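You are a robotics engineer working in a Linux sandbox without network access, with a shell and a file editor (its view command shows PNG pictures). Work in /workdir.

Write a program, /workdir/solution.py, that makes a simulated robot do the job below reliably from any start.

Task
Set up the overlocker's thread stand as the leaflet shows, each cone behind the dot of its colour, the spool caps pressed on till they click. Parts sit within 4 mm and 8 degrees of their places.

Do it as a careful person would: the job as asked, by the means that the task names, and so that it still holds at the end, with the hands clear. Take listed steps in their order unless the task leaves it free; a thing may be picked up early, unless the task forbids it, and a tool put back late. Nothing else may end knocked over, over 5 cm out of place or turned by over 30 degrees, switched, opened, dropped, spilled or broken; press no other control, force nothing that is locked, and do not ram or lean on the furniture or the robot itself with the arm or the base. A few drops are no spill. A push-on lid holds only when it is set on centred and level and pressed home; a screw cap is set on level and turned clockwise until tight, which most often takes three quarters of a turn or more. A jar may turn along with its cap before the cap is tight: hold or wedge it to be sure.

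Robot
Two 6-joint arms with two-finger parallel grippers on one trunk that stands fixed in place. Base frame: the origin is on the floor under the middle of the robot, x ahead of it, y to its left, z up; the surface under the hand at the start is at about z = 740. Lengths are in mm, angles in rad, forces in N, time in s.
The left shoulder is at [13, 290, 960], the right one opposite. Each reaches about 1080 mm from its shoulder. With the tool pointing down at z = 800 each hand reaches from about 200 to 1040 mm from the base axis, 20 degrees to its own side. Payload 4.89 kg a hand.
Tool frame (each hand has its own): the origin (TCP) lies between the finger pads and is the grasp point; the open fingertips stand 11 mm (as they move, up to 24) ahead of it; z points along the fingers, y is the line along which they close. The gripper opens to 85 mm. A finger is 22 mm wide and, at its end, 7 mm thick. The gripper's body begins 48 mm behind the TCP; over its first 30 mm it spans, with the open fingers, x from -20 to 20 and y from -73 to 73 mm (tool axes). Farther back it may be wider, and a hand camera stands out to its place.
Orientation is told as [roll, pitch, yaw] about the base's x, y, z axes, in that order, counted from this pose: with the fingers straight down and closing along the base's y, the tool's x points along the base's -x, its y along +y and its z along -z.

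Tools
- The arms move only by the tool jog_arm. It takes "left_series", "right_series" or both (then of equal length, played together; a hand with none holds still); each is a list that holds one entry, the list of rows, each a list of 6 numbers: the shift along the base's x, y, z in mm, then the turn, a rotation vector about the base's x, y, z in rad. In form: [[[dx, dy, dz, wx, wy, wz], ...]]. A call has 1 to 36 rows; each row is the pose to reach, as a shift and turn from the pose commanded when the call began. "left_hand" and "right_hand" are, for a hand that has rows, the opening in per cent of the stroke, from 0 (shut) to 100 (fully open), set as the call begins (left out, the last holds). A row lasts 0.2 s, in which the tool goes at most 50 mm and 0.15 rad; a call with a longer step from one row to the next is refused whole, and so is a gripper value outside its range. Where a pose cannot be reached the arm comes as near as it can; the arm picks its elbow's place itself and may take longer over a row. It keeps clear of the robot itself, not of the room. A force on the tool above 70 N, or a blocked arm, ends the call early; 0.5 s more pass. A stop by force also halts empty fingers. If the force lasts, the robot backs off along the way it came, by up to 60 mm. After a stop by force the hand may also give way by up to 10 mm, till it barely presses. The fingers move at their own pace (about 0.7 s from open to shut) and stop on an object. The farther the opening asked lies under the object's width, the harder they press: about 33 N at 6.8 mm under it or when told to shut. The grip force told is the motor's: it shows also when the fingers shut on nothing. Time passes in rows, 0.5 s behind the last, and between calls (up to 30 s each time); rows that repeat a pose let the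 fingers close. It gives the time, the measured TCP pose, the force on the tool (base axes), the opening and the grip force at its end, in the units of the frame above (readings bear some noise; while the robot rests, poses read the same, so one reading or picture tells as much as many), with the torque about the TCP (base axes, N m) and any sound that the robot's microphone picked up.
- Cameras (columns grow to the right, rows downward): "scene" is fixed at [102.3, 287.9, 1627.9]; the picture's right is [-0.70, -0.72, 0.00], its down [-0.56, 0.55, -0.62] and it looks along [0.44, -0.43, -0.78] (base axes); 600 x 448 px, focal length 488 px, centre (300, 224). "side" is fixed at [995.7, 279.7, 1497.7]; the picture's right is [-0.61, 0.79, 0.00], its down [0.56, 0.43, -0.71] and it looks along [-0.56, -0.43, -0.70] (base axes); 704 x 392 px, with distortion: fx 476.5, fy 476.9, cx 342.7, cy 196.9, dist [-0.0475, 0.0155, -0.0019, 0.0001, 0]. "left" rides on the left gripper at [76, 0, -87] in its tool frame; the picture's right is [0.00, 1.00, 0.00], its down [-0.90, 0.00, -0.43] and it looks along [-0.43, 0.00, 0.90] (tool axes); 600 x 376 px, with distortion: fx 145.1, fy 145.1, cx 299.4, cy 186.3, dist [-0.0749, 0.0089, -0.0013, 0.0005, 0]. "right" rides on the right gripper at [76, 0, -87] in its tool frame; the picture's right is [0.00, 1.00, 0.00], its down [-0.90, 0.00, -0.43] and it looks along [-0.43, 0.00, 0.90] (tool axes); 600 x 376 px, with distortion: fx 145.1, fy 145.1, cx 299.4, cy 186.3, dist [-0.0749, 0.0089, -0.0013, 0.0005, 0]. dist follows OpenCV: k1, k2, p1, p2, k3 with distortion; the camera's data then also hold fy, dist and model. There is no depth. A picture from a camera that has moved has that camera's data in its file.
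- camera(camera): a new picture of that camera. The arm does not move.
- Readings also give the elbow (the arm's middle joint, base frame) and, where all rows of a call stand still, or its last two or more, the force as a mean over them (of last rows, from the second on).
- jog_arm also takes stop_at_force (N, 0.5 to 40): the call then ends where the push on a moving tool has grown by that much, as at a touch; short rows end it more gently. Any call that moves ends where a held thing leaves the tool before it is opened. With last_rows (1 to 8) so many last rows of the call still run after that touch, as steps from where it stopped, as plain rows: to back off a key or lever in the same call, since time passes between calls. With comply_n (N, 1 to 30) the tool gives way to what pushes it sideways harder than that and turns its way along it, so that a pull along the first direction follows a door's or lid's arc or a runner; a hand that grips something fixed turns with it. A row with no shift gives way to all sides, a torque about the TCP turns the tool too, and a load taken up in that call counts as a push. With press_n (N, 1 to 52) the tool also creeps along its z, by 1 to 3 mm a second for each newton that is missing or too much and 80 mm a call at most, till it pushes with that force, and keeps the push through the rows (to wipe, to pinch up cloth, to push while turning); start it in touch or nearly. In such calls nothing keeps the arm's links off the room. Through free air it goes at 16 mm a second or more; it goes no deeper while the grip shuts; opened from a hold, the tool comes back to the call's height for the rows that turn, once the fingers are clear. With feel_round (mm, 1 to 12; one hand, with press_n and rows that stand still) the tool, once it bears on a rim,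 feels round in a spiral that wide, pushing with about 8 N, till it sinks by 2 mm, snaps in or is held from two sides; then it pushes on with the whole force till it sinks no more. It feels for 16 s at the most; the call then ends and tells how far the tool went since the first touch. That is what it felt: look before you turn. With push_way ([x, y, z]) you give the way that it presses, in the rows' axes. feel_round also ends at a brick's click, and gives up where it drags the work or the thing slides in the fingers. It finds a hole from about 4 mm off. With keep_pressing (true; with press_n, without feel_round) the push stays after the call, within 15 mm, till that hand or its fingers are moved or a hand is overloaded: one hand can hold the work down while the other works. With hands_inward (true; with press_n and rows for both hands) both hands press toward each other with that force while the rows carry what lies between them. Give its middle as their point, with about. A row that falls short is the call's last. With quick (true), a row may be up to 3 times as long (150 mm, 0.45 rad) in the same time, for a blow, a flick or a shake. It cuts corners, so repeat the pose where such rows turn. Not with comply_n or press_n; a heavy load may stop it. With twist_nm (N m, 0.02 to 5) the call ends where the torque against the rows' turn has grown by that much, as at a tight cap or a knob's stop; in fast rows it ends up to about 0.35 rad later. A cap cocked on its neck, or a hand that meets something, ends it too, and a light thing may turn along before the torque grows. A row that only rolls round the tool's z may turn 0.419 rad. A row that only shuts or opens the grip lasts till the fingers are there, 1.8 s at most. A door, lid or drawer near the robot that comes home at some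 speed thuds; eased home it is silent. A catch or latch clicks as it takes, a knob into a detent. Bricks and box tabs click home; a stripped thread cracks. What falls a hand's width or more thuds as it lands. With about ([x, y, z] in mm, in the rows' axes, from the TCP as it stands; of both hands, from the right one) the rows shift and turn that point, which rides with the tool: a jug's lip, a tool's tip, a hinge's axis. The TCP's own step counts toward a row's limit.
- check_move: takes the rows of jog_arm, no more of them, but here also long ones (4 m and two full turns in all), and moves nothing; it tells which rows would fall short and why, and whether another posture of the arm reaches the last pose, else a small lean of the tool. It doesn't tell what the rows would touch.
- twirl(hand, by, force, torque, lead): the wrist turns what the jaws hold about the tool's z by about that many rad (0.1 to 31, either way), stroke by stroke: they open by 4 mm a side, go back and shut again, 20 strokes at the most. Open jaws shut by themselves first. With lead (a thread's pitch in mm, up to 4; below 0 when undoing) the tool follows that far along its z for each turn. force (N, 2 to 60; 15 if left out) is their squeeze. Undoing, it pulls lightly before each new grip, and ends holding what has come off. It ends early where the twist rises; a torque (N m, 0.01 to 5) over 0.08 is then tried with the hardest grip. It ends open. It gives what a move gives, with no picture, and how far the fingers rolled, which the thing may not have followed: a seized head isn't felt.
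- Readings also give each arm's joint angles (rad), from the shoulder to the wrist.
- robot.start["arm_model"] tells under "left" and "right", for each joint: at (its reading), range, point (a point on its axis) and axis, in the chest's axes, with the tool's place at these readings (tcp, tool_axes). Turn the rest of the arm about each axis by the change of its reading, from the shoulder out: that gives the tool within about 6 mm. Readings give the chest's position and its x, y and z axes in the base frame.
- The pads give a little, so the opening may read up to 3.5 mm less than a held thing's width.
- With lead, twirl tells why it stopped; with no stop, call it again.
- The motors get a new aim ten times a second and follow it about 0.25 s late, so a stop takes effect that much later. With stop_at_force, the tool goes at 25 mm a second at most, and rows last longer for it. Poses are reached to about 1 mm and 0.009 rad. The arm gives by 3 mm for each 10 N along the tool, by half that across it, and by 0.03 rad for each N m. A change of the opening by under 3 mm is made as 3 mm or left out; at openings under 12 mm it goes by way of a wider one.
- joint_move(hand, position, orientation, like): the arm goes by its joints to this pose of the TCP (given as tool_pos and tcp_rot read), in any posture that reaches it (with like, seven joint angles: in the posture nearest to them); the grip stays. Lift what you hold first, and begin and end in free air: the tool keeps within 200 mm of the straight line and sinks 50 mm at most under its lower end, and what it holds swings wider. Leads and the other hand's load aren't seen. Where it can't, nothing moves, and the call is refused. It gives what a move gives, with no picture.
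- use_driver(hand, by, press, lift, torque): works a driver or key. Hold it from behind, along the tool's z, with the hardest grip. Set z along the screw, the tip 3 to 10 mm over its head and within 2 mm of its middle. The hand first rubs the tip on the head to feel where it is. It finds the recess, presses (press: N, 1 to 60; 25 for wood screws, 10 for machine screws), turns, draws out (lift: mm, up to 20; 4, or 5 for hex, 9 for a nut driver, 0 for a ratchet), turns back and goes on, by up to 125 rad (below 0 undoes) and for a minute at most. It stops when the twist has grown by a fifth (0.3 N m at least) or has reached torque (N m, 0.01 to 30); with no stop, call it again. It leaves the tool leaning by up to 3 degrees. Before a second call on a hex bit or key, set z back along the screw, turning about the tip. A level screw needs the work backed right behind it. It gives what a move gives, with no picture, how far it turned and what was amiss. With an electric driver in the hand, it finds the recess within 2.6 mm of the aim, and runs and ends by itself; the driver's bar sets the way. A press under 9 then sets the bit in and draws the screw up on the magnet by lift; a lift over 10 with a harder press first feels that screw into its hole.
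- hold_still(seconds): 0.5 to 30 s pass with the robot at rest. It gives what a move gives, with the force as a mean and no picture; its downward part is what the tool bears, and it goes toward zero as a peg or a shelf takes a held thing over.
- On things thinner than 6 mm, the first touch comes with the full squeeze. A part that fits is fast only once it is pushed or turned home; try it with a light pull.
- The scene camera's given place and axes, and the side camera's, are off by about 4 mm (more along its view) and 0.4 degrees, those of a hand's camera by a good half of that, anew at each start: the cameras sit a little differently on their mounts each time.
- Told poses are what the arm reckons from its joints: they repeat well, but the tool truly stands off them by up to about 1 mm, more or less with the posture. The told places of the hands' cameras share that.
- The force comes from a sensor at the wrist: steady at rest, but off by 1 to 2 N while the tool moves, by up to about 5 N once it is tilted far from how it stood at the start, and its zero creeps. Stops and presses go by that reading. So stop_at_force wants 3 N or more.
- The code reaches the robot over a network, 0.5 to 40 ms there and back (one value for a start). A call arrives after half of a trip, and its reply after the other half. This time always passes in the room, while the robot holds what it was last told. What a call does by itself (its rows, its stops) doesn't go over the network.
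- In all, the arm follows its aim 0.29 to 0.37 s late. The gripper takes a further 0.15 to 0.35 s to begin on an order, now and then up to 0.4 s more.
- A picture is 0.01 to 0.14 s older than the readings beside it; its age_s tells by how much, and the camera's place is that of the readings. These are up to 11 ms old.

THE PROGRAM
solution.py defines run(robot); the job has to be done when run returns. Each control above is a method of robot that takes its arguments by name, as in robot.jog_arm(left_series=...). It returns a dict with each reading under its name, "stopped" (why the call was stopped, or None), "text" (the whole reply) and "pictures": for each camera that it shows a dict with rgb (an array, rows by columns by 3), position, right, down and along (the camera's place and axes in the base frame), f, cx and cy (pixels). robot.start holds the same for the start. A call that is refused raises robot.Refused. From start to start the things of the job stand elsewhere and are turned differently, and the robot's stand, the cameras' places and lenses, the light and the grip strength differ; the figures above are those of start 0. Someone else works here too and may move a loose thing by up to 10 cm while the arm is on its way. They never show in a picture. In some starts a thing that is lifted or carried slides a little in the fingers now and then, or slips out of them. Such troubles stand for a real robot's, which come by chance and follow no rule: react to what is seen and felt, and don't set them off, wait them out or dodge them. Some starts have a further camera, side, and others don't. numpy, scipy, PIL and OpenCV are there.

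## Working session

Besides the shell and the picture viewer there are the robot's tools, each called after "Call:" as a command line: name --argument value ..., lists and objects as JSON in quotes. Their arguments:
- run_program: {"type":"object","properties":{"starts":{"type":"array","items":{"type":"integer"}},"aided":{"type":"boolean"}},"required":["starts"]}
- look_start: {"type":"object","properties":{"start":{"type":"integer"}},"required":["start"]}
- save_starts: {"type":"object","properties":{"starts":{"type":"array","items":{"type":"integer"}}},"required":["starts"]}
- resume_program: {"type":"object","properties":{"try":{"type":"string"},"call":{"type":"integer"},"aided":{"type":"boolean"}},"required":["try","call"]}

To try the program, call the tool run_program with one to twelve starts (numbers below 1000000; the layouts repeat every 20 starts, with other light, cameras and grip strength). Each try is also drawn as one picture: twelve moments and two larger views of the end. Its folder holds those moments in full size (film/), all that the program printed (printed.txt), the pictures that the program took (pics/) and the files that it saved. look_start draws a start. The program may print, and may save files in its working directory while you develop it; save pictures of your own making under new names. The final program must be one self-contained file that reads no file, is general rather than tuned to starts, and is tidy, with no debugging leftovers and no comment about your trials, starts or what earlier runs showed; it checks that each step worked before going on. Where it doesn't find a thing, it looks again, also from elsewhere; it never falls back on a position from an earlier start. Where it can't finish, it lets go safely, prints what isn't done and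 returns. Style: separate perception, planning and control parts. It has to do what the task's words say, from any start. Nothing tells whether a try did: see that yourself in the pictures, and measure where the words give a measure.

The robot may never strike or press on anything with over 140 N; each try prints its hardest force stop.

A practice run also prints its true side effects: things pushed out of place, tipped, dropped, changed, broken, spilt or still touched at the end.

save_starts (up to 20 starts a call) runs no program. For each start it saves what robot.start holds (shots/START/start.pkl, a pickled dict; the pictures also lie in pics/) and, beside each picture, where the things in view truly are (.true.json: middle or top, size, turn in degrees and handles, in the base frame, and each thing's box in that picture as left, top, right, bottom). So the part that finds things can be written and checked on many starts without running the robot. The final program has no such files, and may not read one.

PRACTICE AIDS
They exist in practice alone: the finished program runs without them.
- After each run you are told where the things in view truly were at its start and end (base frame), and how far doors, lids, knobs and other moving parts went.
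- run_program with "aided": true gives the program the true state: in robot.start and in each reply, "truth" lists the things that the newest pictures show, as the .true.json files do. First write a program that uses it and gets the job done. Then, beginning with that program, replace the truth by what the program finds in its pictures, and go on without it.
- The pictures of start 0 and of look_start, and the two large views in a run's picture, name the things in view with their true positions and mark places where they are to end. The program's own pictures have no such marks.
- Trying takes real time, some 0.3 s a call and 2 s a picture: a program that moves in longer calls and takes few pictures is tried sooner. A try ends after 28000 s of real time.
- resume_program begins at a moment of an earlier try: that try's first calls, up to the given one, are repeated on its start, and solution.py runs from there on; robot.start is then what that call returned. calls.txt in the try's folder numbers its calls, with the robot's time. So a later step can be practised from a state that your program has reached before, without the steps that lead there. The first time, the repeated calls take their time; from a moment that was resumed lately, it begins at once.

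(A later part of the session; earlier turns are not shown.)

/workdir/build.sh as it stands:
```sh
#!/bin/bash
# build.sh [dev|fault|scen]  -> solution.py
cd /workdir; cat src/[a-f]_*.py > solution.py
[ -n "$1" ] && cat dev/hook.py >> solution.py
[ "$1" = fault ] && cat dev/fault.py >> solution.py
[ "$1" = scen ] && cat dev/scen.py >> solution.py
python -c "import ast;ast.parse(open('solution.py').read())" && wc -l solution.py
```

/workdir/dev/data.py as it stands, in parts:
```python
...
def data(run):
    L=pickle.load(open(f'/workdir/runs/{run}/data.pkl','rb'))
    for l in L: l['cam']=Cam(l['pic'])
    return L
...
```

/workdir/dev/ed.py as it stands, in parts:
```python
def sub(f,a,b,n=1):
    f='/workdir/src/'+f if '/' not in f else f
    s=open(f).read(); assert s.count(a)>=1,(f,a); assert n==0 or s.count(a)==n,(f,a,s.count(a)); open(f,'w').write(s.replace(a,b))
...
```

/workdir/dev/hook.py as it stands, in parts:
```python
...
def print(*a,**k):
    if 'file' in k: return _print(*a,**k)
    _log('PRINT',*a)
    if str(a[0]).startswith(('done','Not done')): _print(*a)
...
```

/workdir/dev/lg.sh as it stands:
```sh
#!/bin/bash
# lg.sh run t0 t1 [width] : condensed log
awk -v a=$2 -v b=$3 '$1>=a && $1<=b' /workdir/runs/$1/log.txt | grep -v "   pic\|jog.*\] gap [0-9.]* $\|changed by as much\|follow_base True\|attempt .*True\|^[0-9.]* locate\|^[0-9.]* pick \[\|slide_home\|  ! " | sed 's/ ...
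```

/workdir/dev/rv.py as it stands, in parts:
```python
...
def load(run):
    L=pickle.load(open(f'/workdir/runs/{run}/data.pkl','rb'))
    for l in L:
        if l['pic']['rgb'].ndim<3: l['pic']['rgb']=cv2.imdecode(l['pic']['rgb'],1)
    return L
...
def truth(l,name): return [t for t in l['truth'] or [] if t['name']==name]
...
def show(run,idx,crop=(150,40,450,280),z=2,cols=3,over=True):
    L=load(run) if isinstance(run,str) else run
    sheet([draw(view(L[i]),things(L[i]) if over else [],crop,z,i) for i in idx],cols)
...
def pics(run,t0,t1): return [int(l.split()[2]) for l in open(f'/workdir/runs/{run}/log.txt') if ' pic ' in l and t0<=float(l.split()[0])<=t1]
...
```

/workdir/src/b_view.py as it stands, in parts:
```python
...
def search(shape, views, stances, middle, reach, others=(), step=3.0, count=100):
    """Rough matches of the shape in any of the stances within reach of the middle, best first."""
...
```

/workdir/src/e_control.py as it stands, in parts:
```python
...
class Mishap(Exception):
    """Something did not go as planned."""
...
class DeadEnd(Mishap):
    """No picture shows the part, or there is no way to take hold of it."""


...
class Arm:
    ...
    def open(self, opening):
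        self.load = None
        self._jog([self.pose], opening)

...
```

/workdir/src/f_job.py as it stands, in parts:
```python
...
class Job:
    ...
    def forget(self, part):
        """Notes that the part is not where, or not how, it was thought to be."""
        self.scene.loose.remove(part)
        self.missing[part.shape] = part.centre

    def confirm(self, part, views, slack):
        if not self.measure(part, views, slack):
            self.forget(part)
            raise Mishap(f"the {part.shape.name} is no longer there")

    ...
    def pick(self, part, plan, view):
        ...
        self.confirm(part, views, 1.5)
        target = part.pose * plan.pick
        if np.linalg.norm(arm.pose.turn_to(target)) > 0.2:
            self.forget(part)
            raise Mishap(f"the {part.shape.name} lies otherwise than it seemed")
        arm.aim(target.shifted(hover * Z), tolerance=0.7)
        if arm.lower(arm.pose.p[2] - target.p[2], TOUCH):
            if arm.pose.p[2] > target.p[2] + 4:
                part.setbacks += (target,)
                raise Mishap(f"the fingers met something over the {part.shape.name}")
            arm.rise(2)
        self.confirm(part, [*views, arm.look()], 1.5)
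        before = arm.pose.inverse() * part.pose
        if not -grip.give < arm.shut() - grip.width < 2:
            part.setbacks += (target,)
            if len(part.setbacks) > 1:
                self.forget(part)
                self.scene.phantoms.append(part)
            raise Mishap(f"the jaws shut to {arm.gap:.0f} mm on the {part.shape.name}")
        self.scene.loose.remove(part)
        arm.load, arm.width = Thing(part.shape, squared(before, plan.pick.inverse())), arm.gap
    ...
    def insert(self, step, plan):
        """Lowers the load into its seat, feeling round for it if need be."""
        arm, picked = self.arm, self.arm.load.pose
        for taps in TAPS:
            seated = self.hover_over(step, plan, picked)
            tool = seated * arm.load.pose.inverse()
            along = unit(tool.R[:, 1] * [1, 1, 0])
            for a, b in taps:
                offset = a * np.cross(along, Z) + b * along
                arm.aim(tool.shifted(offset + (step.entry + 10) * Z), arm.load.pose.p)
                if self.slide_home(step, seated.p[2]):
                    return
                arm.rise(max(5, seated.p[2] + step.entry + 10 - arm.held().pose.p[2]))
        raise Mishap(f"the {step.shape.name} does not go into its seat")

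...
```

```bash
cd /workdir && cat dev/fault.py dev/hook.py dev/res.sh dev/rv.py; grep -H "FAULT.*guide" runs/0*/log.txt | cut -c1-150
```

```text
# ---- fault injection: open the gripper during some carries ----
import random
_F=dict(rng=None,seen=set())
FAULT=dict(spindle=0.3,holder=0.3,cone=0.3,cap=0.3,mast=0.5,guide=0.5)
def _fault(s,k):
    job=_S['job']; arm=job.arm
    if _F['rng'] is None: _F['rng']=random.Random(str(s.start['left_tool_pos'])+str(np.asarray(s.start['pictures']['left']['rgb']).sum()))
    rng=_F['rng']
    if not (arm and arm.load) or 'stop_at_force' in k: return k
    rows=k[arm.name+'_series'][0]; key=len(job.scene.fitted),arm.load.shape.name
    if len(rows)<12 or key in _F['seen']: return k
    _F['seen'].add(key)
    if rng.random()>FAULT[arm.load.shape.name.split()[-1]]: return k
    n=rng.randrange(1,len(rows)); rep=s.r.jog_arm(**{arm.name+'_series':[rows[:n]]})
    if rep['stopped']: return {arm.name+'_series':[[[0]*6]]}
    d=np.array(rows[n])-rows[n-1]; d[3:]=0
    s.r.jog_arm(**{arm.name+'_series':[[list(map(float,d*i*0.6)) for i in (1,2,3)]],arm.name+'_hand':(arm.width+14)/0.85})
    print('FAULT',arm.load.shape.name,'row',n,'of',len(rows),rep[arm.name+'_tool_pos'])
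    arm.width=200
    return {arm.name+'_series':[[[0]*6]]}


# ---- dev hook ----
import pickle, time, traceback, collections
_OUT=open('log.txt','w'); _PICS=[]; _S=dict(job=None,truth=[],clock=0,taps=0); _ERR=[]
def _log(*a): print('%.1f'%_S['clock'],*a,file=_OUT,flush=True)
np.set_printoptions(precision=1,suppress=True,linewidth=220)
def _fmt(x):
    if isinstance(x,Thing): return '%s@%s ax%s s%.2f'%(x.shape.name,x.centre,np.round(x.pose.axis*100).astype(int),x.score)+_vs(x)
    if isinstance(x,Pose): return 'P%s z%s y%s'%(x.p,np.round(x.axis*100).astype(int),np.round(x.R[:,1]*100).astype(int))
    if isinstance(x,Plan): return 'Plan lean %.2f above %s w %.0f give %.1f spot %s'%(x.grip.lean,x.grip.from_above,x.grip.width,x.grip.give,x.spot and _fmt(x.spot))
    if isinstance(x,(list,tuple)): return '['+', '.join(map(_fmt,x))+']'
    if isinstance(x,(View,Planner,Terrain)): return type(x).__name__
    if isinstance(x,(Shape,Arm)): return x.name
    if isinstance(x,float): return '%.2f'%x
    return str(x)
def _vs(x):
    n=x.shape.name; n={'base':'thread stand base','mast':'square mast'}.get(n,'overlocker cone' if n.endswith(' cone') else n)
    c=x.pose.apply([-19,0,10]) if x.shape is GUIDE else x.centre
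    T=[t for t in _S['truth'] if t['name']==n]
    if not T: return ''
    t=min(T,key=lambda t:np.linalg.norm(c-t['centre'])); return ' (err %s tilt %s)'%(c-t['centre'],t['tilt'])
def _trace(cls,name,args=True):
    f=getattr(cls,name) if cls else globals()[name]
    def g(*a,**k):
        t0=time.process_time()
        try: r=f(*a,**k)
        except Mishap as e: _log('  !',name,e); raise
        except Exception: _log('CRASH',traceback.format_exc()); _print('CRASH',traceback.format_exc()[-600:]); raise
        _log(name,_fmt(a[1:] if cls else a[:2]) if args else '','->',_fmt(r),'cpu%.1f'%(time.process_time()-t0)); return r
    if cls: setattr(cls,name,g)
    else: globals()[name]=g
for n in ('measure','locate','check_seated','slide_home','look_for_base','relocate_base','set_down','pick','attempt'): _trace(Job,n)
_trace(Planner,'to_seat',False); _trace(Planner,'to_mat',False); _trace(Job,'make_room'); _trace(Job,'in_the_way'); _trace(Planner,'shove',False); _trace(Scene,'find_strays',False); _trace(Scene,'examine',False); _trace(Planner,'landing',False); _trace(None,'find_pushed',False); _trace(None,'measure_load'); _trace(None,'calibrate'); _trace(None,'read_dots',False)
def _after(cls,name,fn):
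    f=getattr(cls,name)
    def g(s,*a,**k):
        r=f(s,*a,**k); fn(s,r,*a); return r
    setattr(cls,name,g)
_after(Scene,'take_stock',lambda s,r,v:[_log('  stock',_fmt(t)) for t in s.things()[1:]+[s.mat]])
_after(Scene,'follow_base',lambda s,r,*a:_log('follow_base',r,_fmt(s.base)))
def _sh(s,r,step,level):
    if not r: _S['taps']+=1; _ERR.append(step.shape.name)
    if s.arm.load: _log('  short %.1f'%(s.arm.held().pose.p[2]-level),_fmt(s.arm.held()))
_after(Job,'slide_home',_sh)
class _Robot:
    def __init__(s,r): s.r=r; s.start=r.start; s.Refused=r.Refused; s.n=0
    def __getattr__(s,name):
        def call(**k):
            if name=='jog_arm': k=_fault(s,k)
            r=getattr(s.r,name)(**k); s.n+=1
            _S['clock']=r.get('clock',_S['clock']); _S['truth']=r.get('truth',[]) or _S['truth']
            h='left' if 'left_series' in k else 'right'
            extra=[l for l in r['text'].split('\n') if not l.startswith(('clock','left_','right_','chest')) and 'joints allow' not in l]
            if name=='jog_arm': _log('   jog',h[0],len(k[h+'_series'][0]),r[h+'_tool_pos'],r[h+'_tcp_rot'],'F',r[h+'_wrist_force'],'gap',r[h+'_finger_gap'],extra or '')
            elif name=='check_move' and 'every' not in r['text']: _log('   check',r['text'][:230])
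            elif name=='camera':
                a=getattr(_S['job'],k['camera']); p=dict(r['pictures'][k['camera']]); p['rgb']=cv2.imencode('.png',np.asarray(p['rgb']))[1]
                _PICS.append(dict(pic=p,h=a.name,pose=(a.pose.p,a.pose.R),gap=a.gap,mount=(a.mount.p,a.mount.R),truth=r.get('truth'),clock=_S['clock'],tag=str(len(_PICS)),
                    things=[(t.shape.name,t.pose.p,t.pose.R) for t in (_S['job'].scene.things() if _S['job'].scene else [])+([a.held()] if a.load else [])]))
                _log('   pic',len(_PICS)-1)
            return r
        return call
def _fault(s,k): return k
_print=print
def print(*a,**k):
    if 'file' in k: return _print(*a,**k)
    _log('PRINT',*a)
    if str(a[0]).startswith(('done','Not done')): _print(*a)
def run(robot):
    t0=time.process_time(); r=_Robot(robot); _S['job']=job=Job(r)
    try: job.run()
    except Exception: traceback.print_exc(); _log(traceback.format_exc())
    finally:
        pickle.dump(_PICS,open('data.pkl','wb'))
        print('done %d/18 clock %.0f cpu %.0f calls %d pics %d taps %s'%(sum(s.done for s in job.steps),_S['clock'],time.process_time()-t0,r.n,len(_PICS),dict(collections.Counter(_ERR))))
#!/bin/bash
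# res.sh run t0 [missing python list] [forget list]
cd /workdir; ./build.sh dev; echo "RUN,T0,MISSING,FORGET='$1',$2,${3:-[]},${4:-[]}" >> solution.py; cat dev/resume.py >> solution.py
grep " $2 s" runs/$1/calls.txt
"""helpers to replay dev-hook data: L=load(run); v=view(L[i]); T=things(L[i])"""
import pickle,glob,os,time,sys
for f in sorted(glob.glob('/workdir/src/[a-f]_*.py')): exec(compile(open(f).read(),f,'exec'))
np.set_printoptions(precision=1,suppress=True,linewidth=220)
SH={s.name:s for s in [BASE,RACK,SPINDLE,HOLDER,CAP,MAST,GUIDE,*CONES.values()]}
def load(run):
    L=pickle.load(open(f'/workdir/runs/{run}/data.pkl','rb'))
    for l in L:
        if l['pic']['rgb'].ndim<3: l['pic']['rgb']=cv2.imdecode(l['pic']['rgb'],1)
    return L
def view(l,mount=None):
    v=View(l['pic'],Pose(*l['pose']),l['gap'],mount or Pose(*l['mount'])); v.rgb=l['pic']['rgb']; return v
def things(l): return [Thing(SH[n],Pose(p,R)) for n,p,R in l['things']]
def truth(l,name): return [t for t in l['truth'] or [] if t['name']==name]
def draw(v,things,crop=(0,0,600,376),z=1,label=''):
    x0,y0,x1,y1=crop
    im=cv2.resize((255*(v.rgb[y0:y1,x0:x1,::-1]/255)**.7).astype(np.uint8),None,fx=z,fy=z,interpolation=cv2.INTER_CUBIC)
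    f=lambda uv: ((uv-[x0,y0]+.5)*z-.5)
    for t in things:
        P,N=v.outline(t,[o for o in things if o is not t])
        for q in f(v.project(P)):
            if np.abs(q).max()<5000: cv2.circle(im,(int(round(q[0])),int(round(q[1]))),1 if z>1.5 else 0,(0,255,0),-1)
    cv2.putText(im,str(label),(3,14),0,0.5,(255,0,255),1)
    return im
def sheet(ims,cols,out='a.png'):
    ims=list(ims)
    while len(ims)%cols: ims.append(ims[0]*0)
    cv2.imwrite('/workdir/pics/'+out,np.vstack([np.hstack(ims[k:k+cols]) for k in range(0,len(ims),cols)]))
def show(run,idx,crop=(150,40,450,280),z=2,cols=3,over=True):
    L=load(run) if isinstance(run,str) else run
    sheet([draw(view(L[i]),things(L[i]) if over else [],crop,z,i) for i in idx],cols)
def fmt(x):
    if x is None: return 'None'
    return '%s@%s ax%s s%.2f'%(x.shape.name,x.centre,np.round(x.pose.axis*100).astype(int),x.score)
def ortho(v,x0,x1,y0,y1,z,res=1.0):
    xs=np.arange(x0,x1,res); ys=np.arange(y0,y1,res)
    P=np.stack(np.meshgrid(xs,ys,[z],indexing='ij'),-1)[:,:,0]
    im=sample(np.ascontiguousarray(v.rgb[:,:,::-1]),v.project(P)); im=(255*(im/255.)**.7).astype(np.uint8)
    for x in range(int(np.ceil(x0/100))*100,int(x1),100): im[int((x-x0)/res),::5]=(255,0,255); cv2.putText(im,str(x),(0,int((x-x0)/res)),0,.35,(0,0,255))
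    for y in range(int(np.ceil(y0/100))*100,int(y1),100): im[::5,int((y-y0)/res)]=(255,0,255); cv2.putText(im,str(y),(int((y-y0)/res),10),0,.35,(0,0,255))
    return im
def pics(run,t0,t1): return [int(l.split()[2]) for l in open(f'/workdir/runs/{run}/log.txt') if ' pic ' in l and t0<=float(l.split()[0])<=t1]
def scene_of(run,l,but=None):
    T=things(l); sc=Scene(T[0]); k=[t.shape for t in T].index(RACK)
    sc.fitted=[(t.shape,T[0].pose.inverse()*t.pose) for t in T[1:k]]; sc.rack=T[k]; sc.loose=T[k+1:]
    m=[x for x in open(f'/workdir/runs/{run}/log.txt') if 'stock mat@' in x]
    m=m[-1].split('[')[1].split(']')[0].split() if m else sc.rack.pose.p[:2]+[-100,-275]
    sc.mat=Thing(MAT,Pose((float(m[0]),float(m[1]),sc.level-9))); sc.leaflet_x=sc.mat.pose.p[0]+180
    return sc
TN={'base':'thread stand base','mast':'square mast'}
def err(x,l):
    n=x.shape.name; n=TN.get(n,'overlocker cone' if n.endswith(' cone') else n)
    T=[t for ll in l for t in truth(ll,n)]
    if not T: return ''
    c=x.pose.apply([-19,0,10]) if x.shape is GUIDE else x.centre
    t=min(T,key=lambda t:np.linalg.norm(c-t['centre'])); return ' err%s t%s'%(c-t['centre'],t['tilt'])
runs/014_start26/log.txt:1331.9 PRINT FAULT thread guide row 1 of 24 [619.8, 9.1, 810.6]
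runs/014_start27/log.txt:1209.9 PRINT FAULT thread guide row 9 of 24 [548.1, 10.1, 853.0]
runs/014_start3/log.txt:1337.1 PRINT FAULT thread guide row 9 of 23 [406.3, -0.8, 851.4]
runs/016_start214/log.txt:1708.5 PRINT FAULT thread guide row 21 of 27 [537.8, -31.0, 942.3]
runs/025_start316/log.txt:899.9 PRINT FAULT thread guide row 12 of 25 [428.1, 5.3, 839.8]
runs/025_start400/log.txt:2700.7 PRINT FAULT thread guide row 19 of 24 [547.4, -140.2, 942.5]
runs/025_start401/log.txt:1374.7 PRINT FAULT thread guide row 15 of 23 [392.5, -90.6, 915.7]
runs/025_start402/log.txt:924.2 PRINT FAULT thread guide row 5 of 22 [319.9, -143.9, 791.3]
runs/029_start401/log.txt:4496.6 PRINT FAULT thread guide row 5 of 24 [325.5, -90.6, 852.5]
runs/029_start409/log.txt:834.8 PRINT FAULT thread guide row 8 of 23 [319.6, 51.9, 790.2]
runs/029_start410/log.txt:1268.1 PRINT FAULT thread guide row 20 of 23 [481.6, 10.5, 942.2]
runs/030_start401/log.txt:802.2 PRINT FAULT thread guide row 17 of 24 [402.7, -89.4, 940.8]
runs/030_start412/log.txt:1522.5 PRINT FAULT thread guide row 1 of 23 [370.1, -69.5, 794.3]
runs/030_start413/log.txt:892.8 PRINT FAULT thread guide row 4 of 23 [371.0, -90.1, 793.1]
runs/030_start414/log.txt:941.3 PRINT FAULT thread guide row 17 of 21 [601.7, -60.2, 951.0]
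```

```bash
cd /workdir && cat > /tmp/g.py <<'E'
exec(open('dev/rv.py').read())
import re,glob
for f in sorted(glob.glob('runs/0*/log.txt')):
    run=f.split('/')[1]
    L=open(f).read().split('\n')
    ev=[float(l.split()[0]) for l in L if re.search('PRINT.*(thread guide slipped)',l)]
    if not ev: continue
    try: D=pickle.load(open(f'runs/{run}/data.pkl','rb'))
    except Exception as e: print(run,'nodata'); continue
    real=not any('FAULT thread guide' in l for l in L)
    for t in ev:
        after=[l for l in D if l['clock']>t]
        tr=[x for l in after[:3] for x in truth(l,'thread guide')][:1]
        print(run,t,'REAL' if real else '',[(x['centre'],x['tilt'],x.get('turn')) for x in tr], [l for l in L if 'PRINT done' in l][0].split()[3] if any('PRINT done' in l for l in L) else '')
E
python /tmp/g.py
```

```text
014_start26 1335.0  [([600.0, 10.0, 759.0], 0, None)] 14/18
014_start27 1214.5  [([532.0, 7.0, 759.0], 0, None)] 12/18
014_start3 1341.6  [([388.0, -2.0, 759.0], 0, None)] 14/18
015_start111 706.7 REAL [] 18/18
016_start214 1715.5  [([437.0, -26.0, 759.0], 0, None)] 17/18
023_start312 730.7 REAL [([376.0, -76.0, 759.0], 0, None)] 18/18
025_start316 905.1  [([412.0, 7.0, 759.0], 0, None)] 18/18
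025_start400 2707.2  [([568.0, -138.0, 806.0], 93, None)] 16/18
025_start401 1380.5  [([388.0, -90.0, 783.0], 0, None)] 17/18
025_start402 928.5  [([300.0, -145.0, 759.0], 0, None)] 18/18
029_start401 4500.5  [([307.0, -90.0, 759.0], 0, None)] 17/18
029_start409 839.0  [([298.0, 52.0, 759.0], 0, None)] 18/18
029_start410 1275.5  [([462.0, 10.0, 899.0], 0, None)] 18/18
030_start401 808.5  [([365.0, -90.0, 763.0], 172, None)] 17/18
030_start412 1526.1  [([353.0, -60.0, 759.0], 0, None)] 18/18
030_start412 1575.5  [([375.0, -78.0, 759.0], 0, None)] 18/18
030_start413 896.9  [([351.0, -90.0, 759.0], 0, None)] 18/18
030_start414 947.4  [([604.0, -59.0, 778.0], 151, None)] 17/18
```

```bash
cd /workdir && dev/lg.sh 030_start401 800 880 200 | grep -v "jog\|pic" | head -40; cat dev/ed.py dev/resume.py
```

```text
802.2 PRINT FAULT thread guide row 17 of 24 [402.7, -89.4, 940.8]
808.5 PRINT thread guide at +0: the thread guide slipped out of the fingers
821.5 find_strays -> [thread guide@[339.1 -90.5 767. ] ax[1 0 100] s0.47 (err [-6.9 0.4 3.8] tilt 172)]
841.0 examine -> thread guide@[339. -90.7 766.5] ax[-4 1 100] s0.13 (err [-7. 0.1 4.2] tilt 172)
854.4 find_strays -> [thread guide@[344.9 -91.6 780.2] ax[-7 1 100] s0.28 (err [-1.2 -0.7 18.6] tilt 172)]
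877.1 find_strays -> [thread guide@[344.1 -88.4 782.1] ax[0 0 100] s0.25 (err [-1.9 2.5 19.1] tilt 172)]
def sub(f,a,b,n=1):
    f='/workdir/src/'+f if '/' not in f else f
    s=open(f).read(); assert s.count(a)>=1,(f,a); assert n==0 or s.count(a)==n,(f,a,s.count(a)); open(f,'w').write(s.replace(a,b))
def between(f,a,b,new):
    """replace from the start of a up to (not including) b"""
    f='/workdir/src/'+f if '/' not in f else f
    s=open(f).read(); assert s.count(a)==1,(f,a,s.count(a)); i=s.index(a); j=s.index(b,i+1) if b else len(s); open(f,'w').write(s[:i]+new+s[j:])


# ---- resume from a logged picture (dev) ----
def _restore(job):
    SH={s.name:s for s in [BASE,RACK,SPINDLE,HOLDER,CAP,MAST,GUIDE,*CONES.values()]}
    L=pickle.load(open(f'/workdir/runs/{RUN}/data.pkl','rb')); L=[l for l in L if l['clock']<=T0+.06]; l=L[-1]
    T=[Thing(SH[n],Pose(p,R)) for n,p,R in l['things']]; sc=Scene(T[0]); k=[t.shape for t in T].index(RACK)
    sc.fitted=[(t.shape,T[0].pose.inverse()*t.pose) for t in T[1:k]]; sc.rack=T[k]; sc.loose=T[k+1:]
    m=[x for x in open(f'/workdir/runs/{RUN}/log.txt') if 'stock mat@' in x][-1].split('[')[1].split(']')[0].split()
    sc.mat=Thing(MAT,Pose((float(m[0]),float(m[1]),sc.level-9))); sc.leaflet_x=sc.mat.pose.p[0]+180
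    job.scene=sc; job.arm=getattr(job,l['h'])
    for x in L: getattr(job,x['h']).mount=Pose(*x['mount'])
    job.steps=steps_for(sc.base,COLOURS)
    for s in job.steps: s.done=any(sh is s.shape and np.linalg.norm(p.p-s.seat.p)<1 for sh,p in sc.fitted)
    job.missing.update({SH[n]:np.array(p,float) for n,p in MISSING})
    for n in FORGET: job.forget([t for t in sc.loose if t.shape.name==n][-1])
Job.get_to_know_table=_restore
_Robot0=_Robot.__init__
def _init(s,r):
    _Robot0(s,r); s.start=dict(r.start)
    if 'left_tool_pos' not in s.start or 'right_tool_pos' not in s.start: s.start.update(r.hold_still(seconds=0.5))
    s.start.setdefault('chest position',[0,0,960])
    s.start.setdefault('arm_model',{n:dict(point=[[60,420*k,0]]) for n,k in (('left',1),('right',-1))})
_Robot.__init__=_init
```

```bash
cd /workdir && cat > /tmp/g.py <<'E'
exec(open('dev/rv.py').read())
L=load('030_start401'); I=pics('030_start401',805,850); print(I)
show(L,I[:6],crop=(100,20,500,300),z=1.5,cols=3,over=False)
E
python /tmp/g.py
```

```text
[127, 128, 129, 130, 131, 132, 133]
```

View /workdir/pics/a.png

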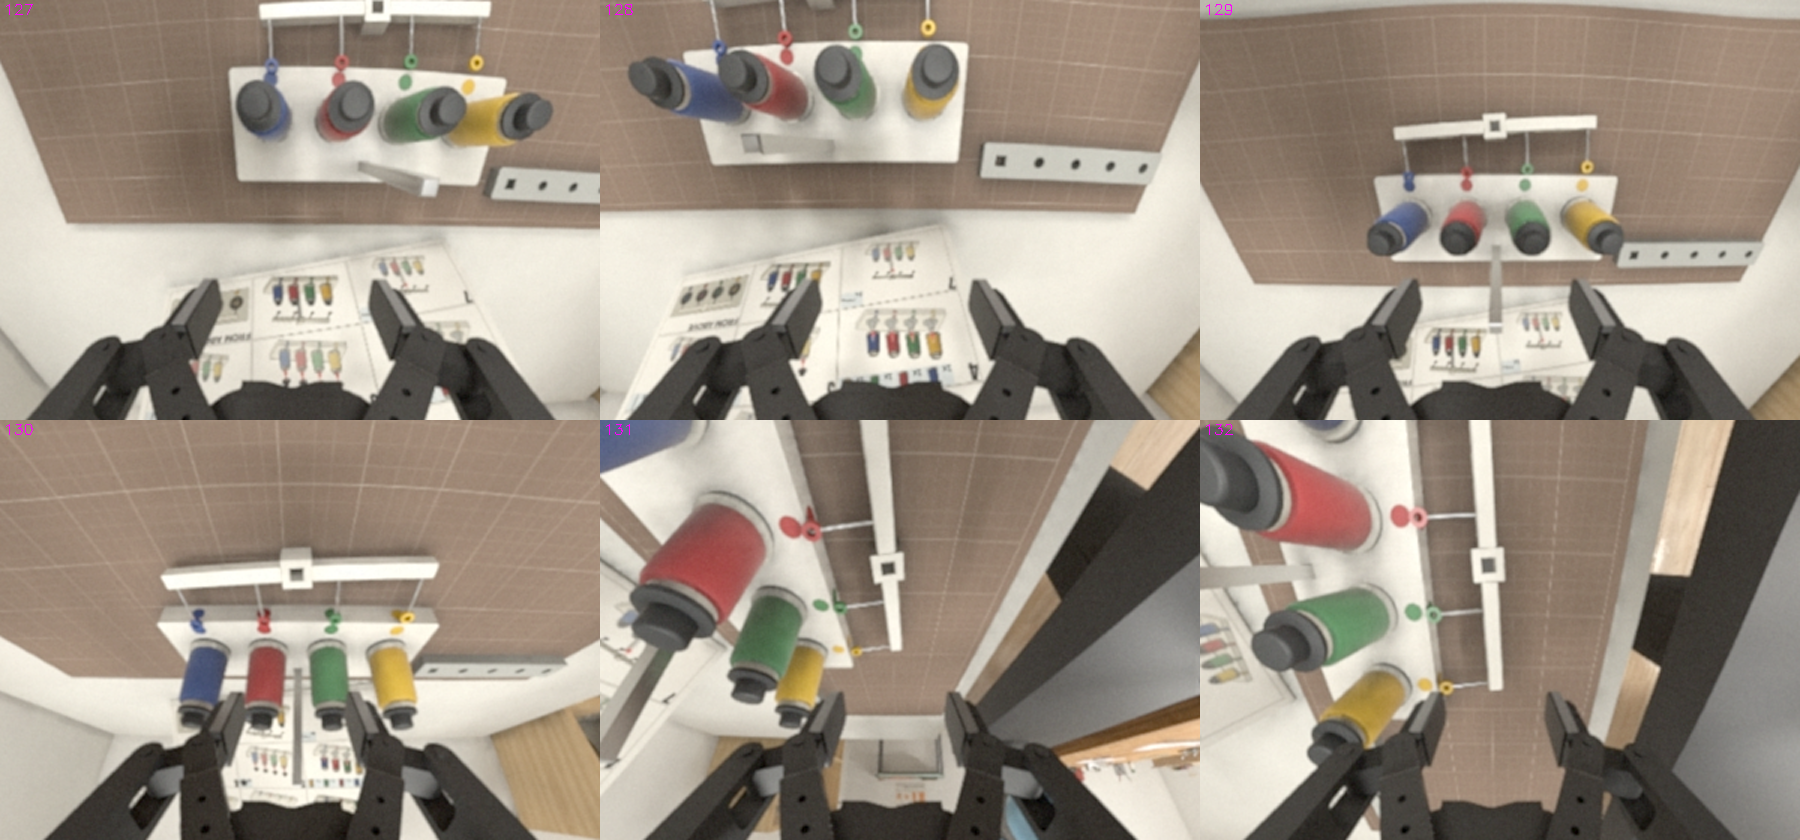

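```bash
cd /workdir && cat > /tmp/e.py <<'E'
exec(open('dev/ed.py').read())
sub('e_control.py','"""No picture shows the part, or there is no way to take hold of it."""','"""No picture shows the part, or there is no way to take hold of it or to fit it."""')
sub('f_job.py','raise Mishap(f"the {step.shape.name} does not go into its seat")','raise DeadEnd(f"the {step.shape.name} does not go into its seat")')
E
python /tmp/e.py; ./build.sh dev; dev/lg.sh 030_start411 1215 1300 210 | grep -v "pic " | head -50
```

```text
2317 solution.py
1217.4 examine -> thread guide@[325.1 3.5 759.7] ax[4 -3 100] s0.18 (err [-54. 58.4 0. ] tilt 0)
1221.8 measure [mast@[424.6 -21.5 754.3] ax[23 -97 0] s0.36 (err [-170.4 -166.5 -69.7] tilt 0)] -> True
1221.8 to_seat -> Plan lean -0.98 above True w 10 give 3.5 spot None
1225.3 measure [mast@[424.4 -21.4 754.4] ax[22 -98 0] s0.34 (err [-170.6 -166.4 -69.6] tilt 0)] -> True
1229.3 PRINT mast at +0: the fingers met something over the mast
1236.1 measure [mast@[424.4 -21.6 754.3] ax[23 -97 0] s0.34 (err [-170.6 -167.6 -69.7] tilt 0)] -> True
1236.1 to_seat -> Plan lean 0.98 above True w 10 give 3.5 spot None
1243.4 measure [mast@[424.4 -21.4 754.4] ax[22 -97 0] s0.36 (err [-170.6 -167.4 -69.6] tilt 0)] -> True
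1248.9 PRINT mast at +0: the fingers met something over the mast
1259.5 measure [mast@[423.8 -21.6 754.3] ax[22 -97 0] s0.32 (err [-171.2 -167.6 -69.7] tilt 0)] -> True
1259.5 to_seat -> None
1274.5 measure [mast@[425.9 -21.1 754.3] ax[23 -97 0] s0.35 (err [-169.1 -167.1 -69.7] tilt 0)] -> True
1274.5 to_seat -> None
1274.5 check left hand would fall short: row 5, 6, 7, 8, 9 (row 5: joint 6 at its end (1 is at the shoulder); short by 4.0 mm and 0.768 rad; another posture of the arm reaches the last pose)
1274.5 check left hand would fall short: row 5, 6, 7, 8, 9 (row 5: joint 6 at its end (1 is at the shoulder); short by 4.0 mm and 0.768 rad; another posture of the arm reaches the last pose)
1274.5 check left hand would fall short: row 5, 6, 7, 8, 9 (row 5: joint 6 at its end (1 is at the shoulder); short by 4.0 mm and 0.768 rad; another posture of the arm reaches the last pose)
1274.5 landing -> [P[-20.2 0. 75. ] z[100 0 0] y[0 100 0], P[457.9 23.2 754.5] z[-71 -71 0] y[71 -71 0]]
1274.5 to_mat -> Plan lean 1.57 above False w 10 give 3.5 spot P[457.9 23.2 754.5] z[-71 -71 0] y[71 -71 0]
1277.7 measure [mast@[425.8 -21.4 754.3] ax[23 -97 0] s0.34 (err [-169.2 -167.4 -69.7] tilt 0)] -> True
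1281.8 PRINT mast at +0: the fingers met something over the mast
1288.0 measure [mast@[425.1 -21.7 754.3] ax[23 -97 0] s0.35 (err [-169.9 -167.7 -69.7] tilt 0)] -> True
1288.0 to_seat -> None
```

```bash
cd /workdir && grep -n "PRINT" runs/030_start411/log.txt | tail -22 | cut -c1-150; dev/lg.sh 030_start411 1020 1218 230 | grep -v "pic " | cut -c1-330 | tail -32
```

```text
382:507.4 PRINT FAULT blue cone row 20 of 35 [483.1, 14.8, 889.3]
385:514.4 PRINT blue cone at -96 mm along the base: the blue cone slipped out of the fingers
450:616.9 PRINT blue cone at -96 mm along the base: the blue cone slipped out of the fingers
511:694.3 PRINT FAULT red cone row 21 of 24 [536.6, -72.0, 926.5]
514:702.1 PRINT red cone at -32 mm along the base: the red cone slipped out of the fingers
566:771.3 PRINT yellow cone at +96 mm along the base: the yellow cone is no longer there
627:851.2 PRINT FAULT spool cap row 28 of 31 [536.1, 56.2, 905.7]
630:860.2 PRINT spool cap at +96 mm along the base: the spool cap slipped out of the fingers
769:1023.0 PRINT FAULT mast row 1 of 17 [595.1, 144.7, 917.4]
772:1026.6 PRINT mast at +0 mm along the base: the mast slipped out of the fingers
823:1110.5 PRINT mast at +0 mm along the base: the thread guide is no longer there
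884:1229.3 PRINT mast at +0 mm along the base: the fingers met something over the mast
900:1248.9 PRINT mast at +0 mm along the base: the fingers met something over the mast
925:1281.8 PRINT mast at +0 mm along the base: the fingers met something over the mast
946:1307.3 PRINT mast at +0 mm along the base: the fingers met something over the mast
970:1338.4 PRINT mast at +0 mm along the base: the fingers met something over the mast
991:1364.7 PRINT mast at +0 mm along the base: the fingers met something over the mast
1012:1390.6 PRINT mast at +0 mm along the base: the fingers met something over the mast
1034:1418.4 PRINT mast at +0 mm along the base: the fingers met something over the mast
1055:1444.9 PRINT mast at +0 mm along the base: the fingers met something over the mast
1080:1474.0 PRINT mast at +0 mm along the base: the jaws shut to 12 mm on the mast
1170:1604.4 PRINT done 18/18 clock 1604 cpu 197 calls 922 pics 242 taps {}
1020.0 measure [mast@[595.4 145.1 823.1] ax[0 0 100] s0.67 (err [0.4 0.1 -0.9] tilt 0)] -> True
1023.0 PRINT FAULT mast row 1 of 17 [595.1, 144.7, 917.4]
1026.6 PRINT mast at +0: the mast slipped out of the fingers
1039.8 find_pushed -> P[595. 235.3 749.2] z[0 0 100] y[0 100 0]
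1039.8 find_strays -> [mast@[429.6 -10.7 796.5] ax[-28 78 -57] s0.60 (err [-165.4 -155.7 -27.5] tilt 0), mast@[425.4 -17.6 784.3] ax[-19 94 -29] s0.59 (err [-169.6 -162.6 -39.7] tilt 0), mast@[428.9 28.7 797. ] ax[11 89 44] s0.58 
1059.7 examine -> mast@[430.2 -11.9 798. ] ax[29 -80 53] s0.23 (err [-164.8 -156.9 -26. ] tilt 0)
1075.2 examine -> mast@[425.6 -21.9 754.4] ax[-23 97 0] s0.32 (err [-169.4 -166.9 -69.6] tilt 0)
1078.6 measure [mast@[425.3 -21.2 754.3] ax[23 -97 0] s0.36 (err [-169.7 -166.2 -69.7] tilt 0)] -> True
1078.6 to_seat -> None
1092.8 measure [mast@[424.1 -21.6 754.3] ax[22 -98 0] s0.31 (err [-170.9 -166.6 -69.7] tilt 0)] -> True
1092.8 to_seat -> None
1092.8 to_mat -> None
1106.9 measure [mast@[425.3 -21.4 754.3] ax[23 -97 0] s0.35 (err [-169.7 -166.4 -69.7] tilt 0)] -> True
1106.9 to_seat -> None
1106.9 to_mat -> None
1106.9 landing -> [P[-20.2 0. 75. ] z[100 0 0] y[0 -100 0], P[457.9 23.2 754.5] z[-71 -71 0] y[71 -71 0]]
1106.9 to_mat -> Plan lean -1.57 above False w 10 give 3.5 spot P[457.9 23.2 754.5] z[-71 -71 0] y[71 -71 0]
1106.9 in_the_way [mast@[425.3 -21.4 754.3] ax[23 -97 0] s0.35 (err [-169.7 -166.4 -69.7] tilt 0)] -> [thread guide@[420.6 -39.6 758.1] ax[0 0 100] s0.67 (err [3.6 13.4 -0.9] tilt 0)]
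1110.5 measure [thread guide@[420.6 -39.6 758.1] ax[0 0 100] s0.67 (err [3.6 13.4 -0.9] tilt 0)] -> False
1110.5 PRINT mast at +0: the thread guide is no longer there
1123.8 find_strays -> [thread guide@[328.5 -57.3 759.1] ax[0 0 100] s0.30 (err [-50.6 -3. 0.1] tilt 0)]
1141.8 find_strays -> [thread guide@[330.6 -57.8 762.9] ax[15 0 99] s0.35 (err [-48.7 -3.3 1. ] tilt 0)]
1163.2 find_strays -> [thread guide@[326.7 3.7 759.2] ax[0 0 100] s0.22 (err [-52.3 58. 0.2] tilt 0)]
1184.1 examine -> thread guide@[330.2 -59.7 759.4] ax[0 0 100] s0.19 (err [-48.9 -5.1 0.4] tilt 0)
1200.8 examine -> thread guide@[328.7 -57.9 759. ] ax[0 0 100] s0.25 (err [-50.3 -3.8 -0. ] tilt 0)
1217.4 examine -> thread guide@[325.1 3.5 759.7] ax[4 -3 100] s0.18 (err [-54. 58.4 0. ] tilt 0)
```

```bash
cd /workdir && cat > /tmp/e.py <<'E'
exec(open('dev/ed.py').read())
sub('f_job.py','''                part.setbacks += (target,)
                raise Mishap(f"the fingers met something over the {part.shape.name}")
''','''                self.note_setback(part, target, 3)
                raise Mishap(f"the fingers met something over the {part.shape.name}")
''')
sub('f_job.py','''            part.setbacks += (target,)
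            if len(part.setbacks) > 1:
                self.forget(part)
                self.scene.phantoms.append(part)
''','''            self.note_setback(part, target, 1)
''')
sub('f_job.py','''    def confirm(self, part, views, slack):
''','''    def note_setback(self, part, tool, patience):
        """Notes a grip that failed; after more than so many, the part is doubted and sought anew."""
        part.setbacks += (tool,)
        if len(part.setbacks) > patience:
            self.forget(part)
            self.scene.phantoms.append(part)

    def confirm(self, part, views, slack):
''')
E
python /tmp/e.py; ./build.sh dev
```

```text
2321 solution.py
```

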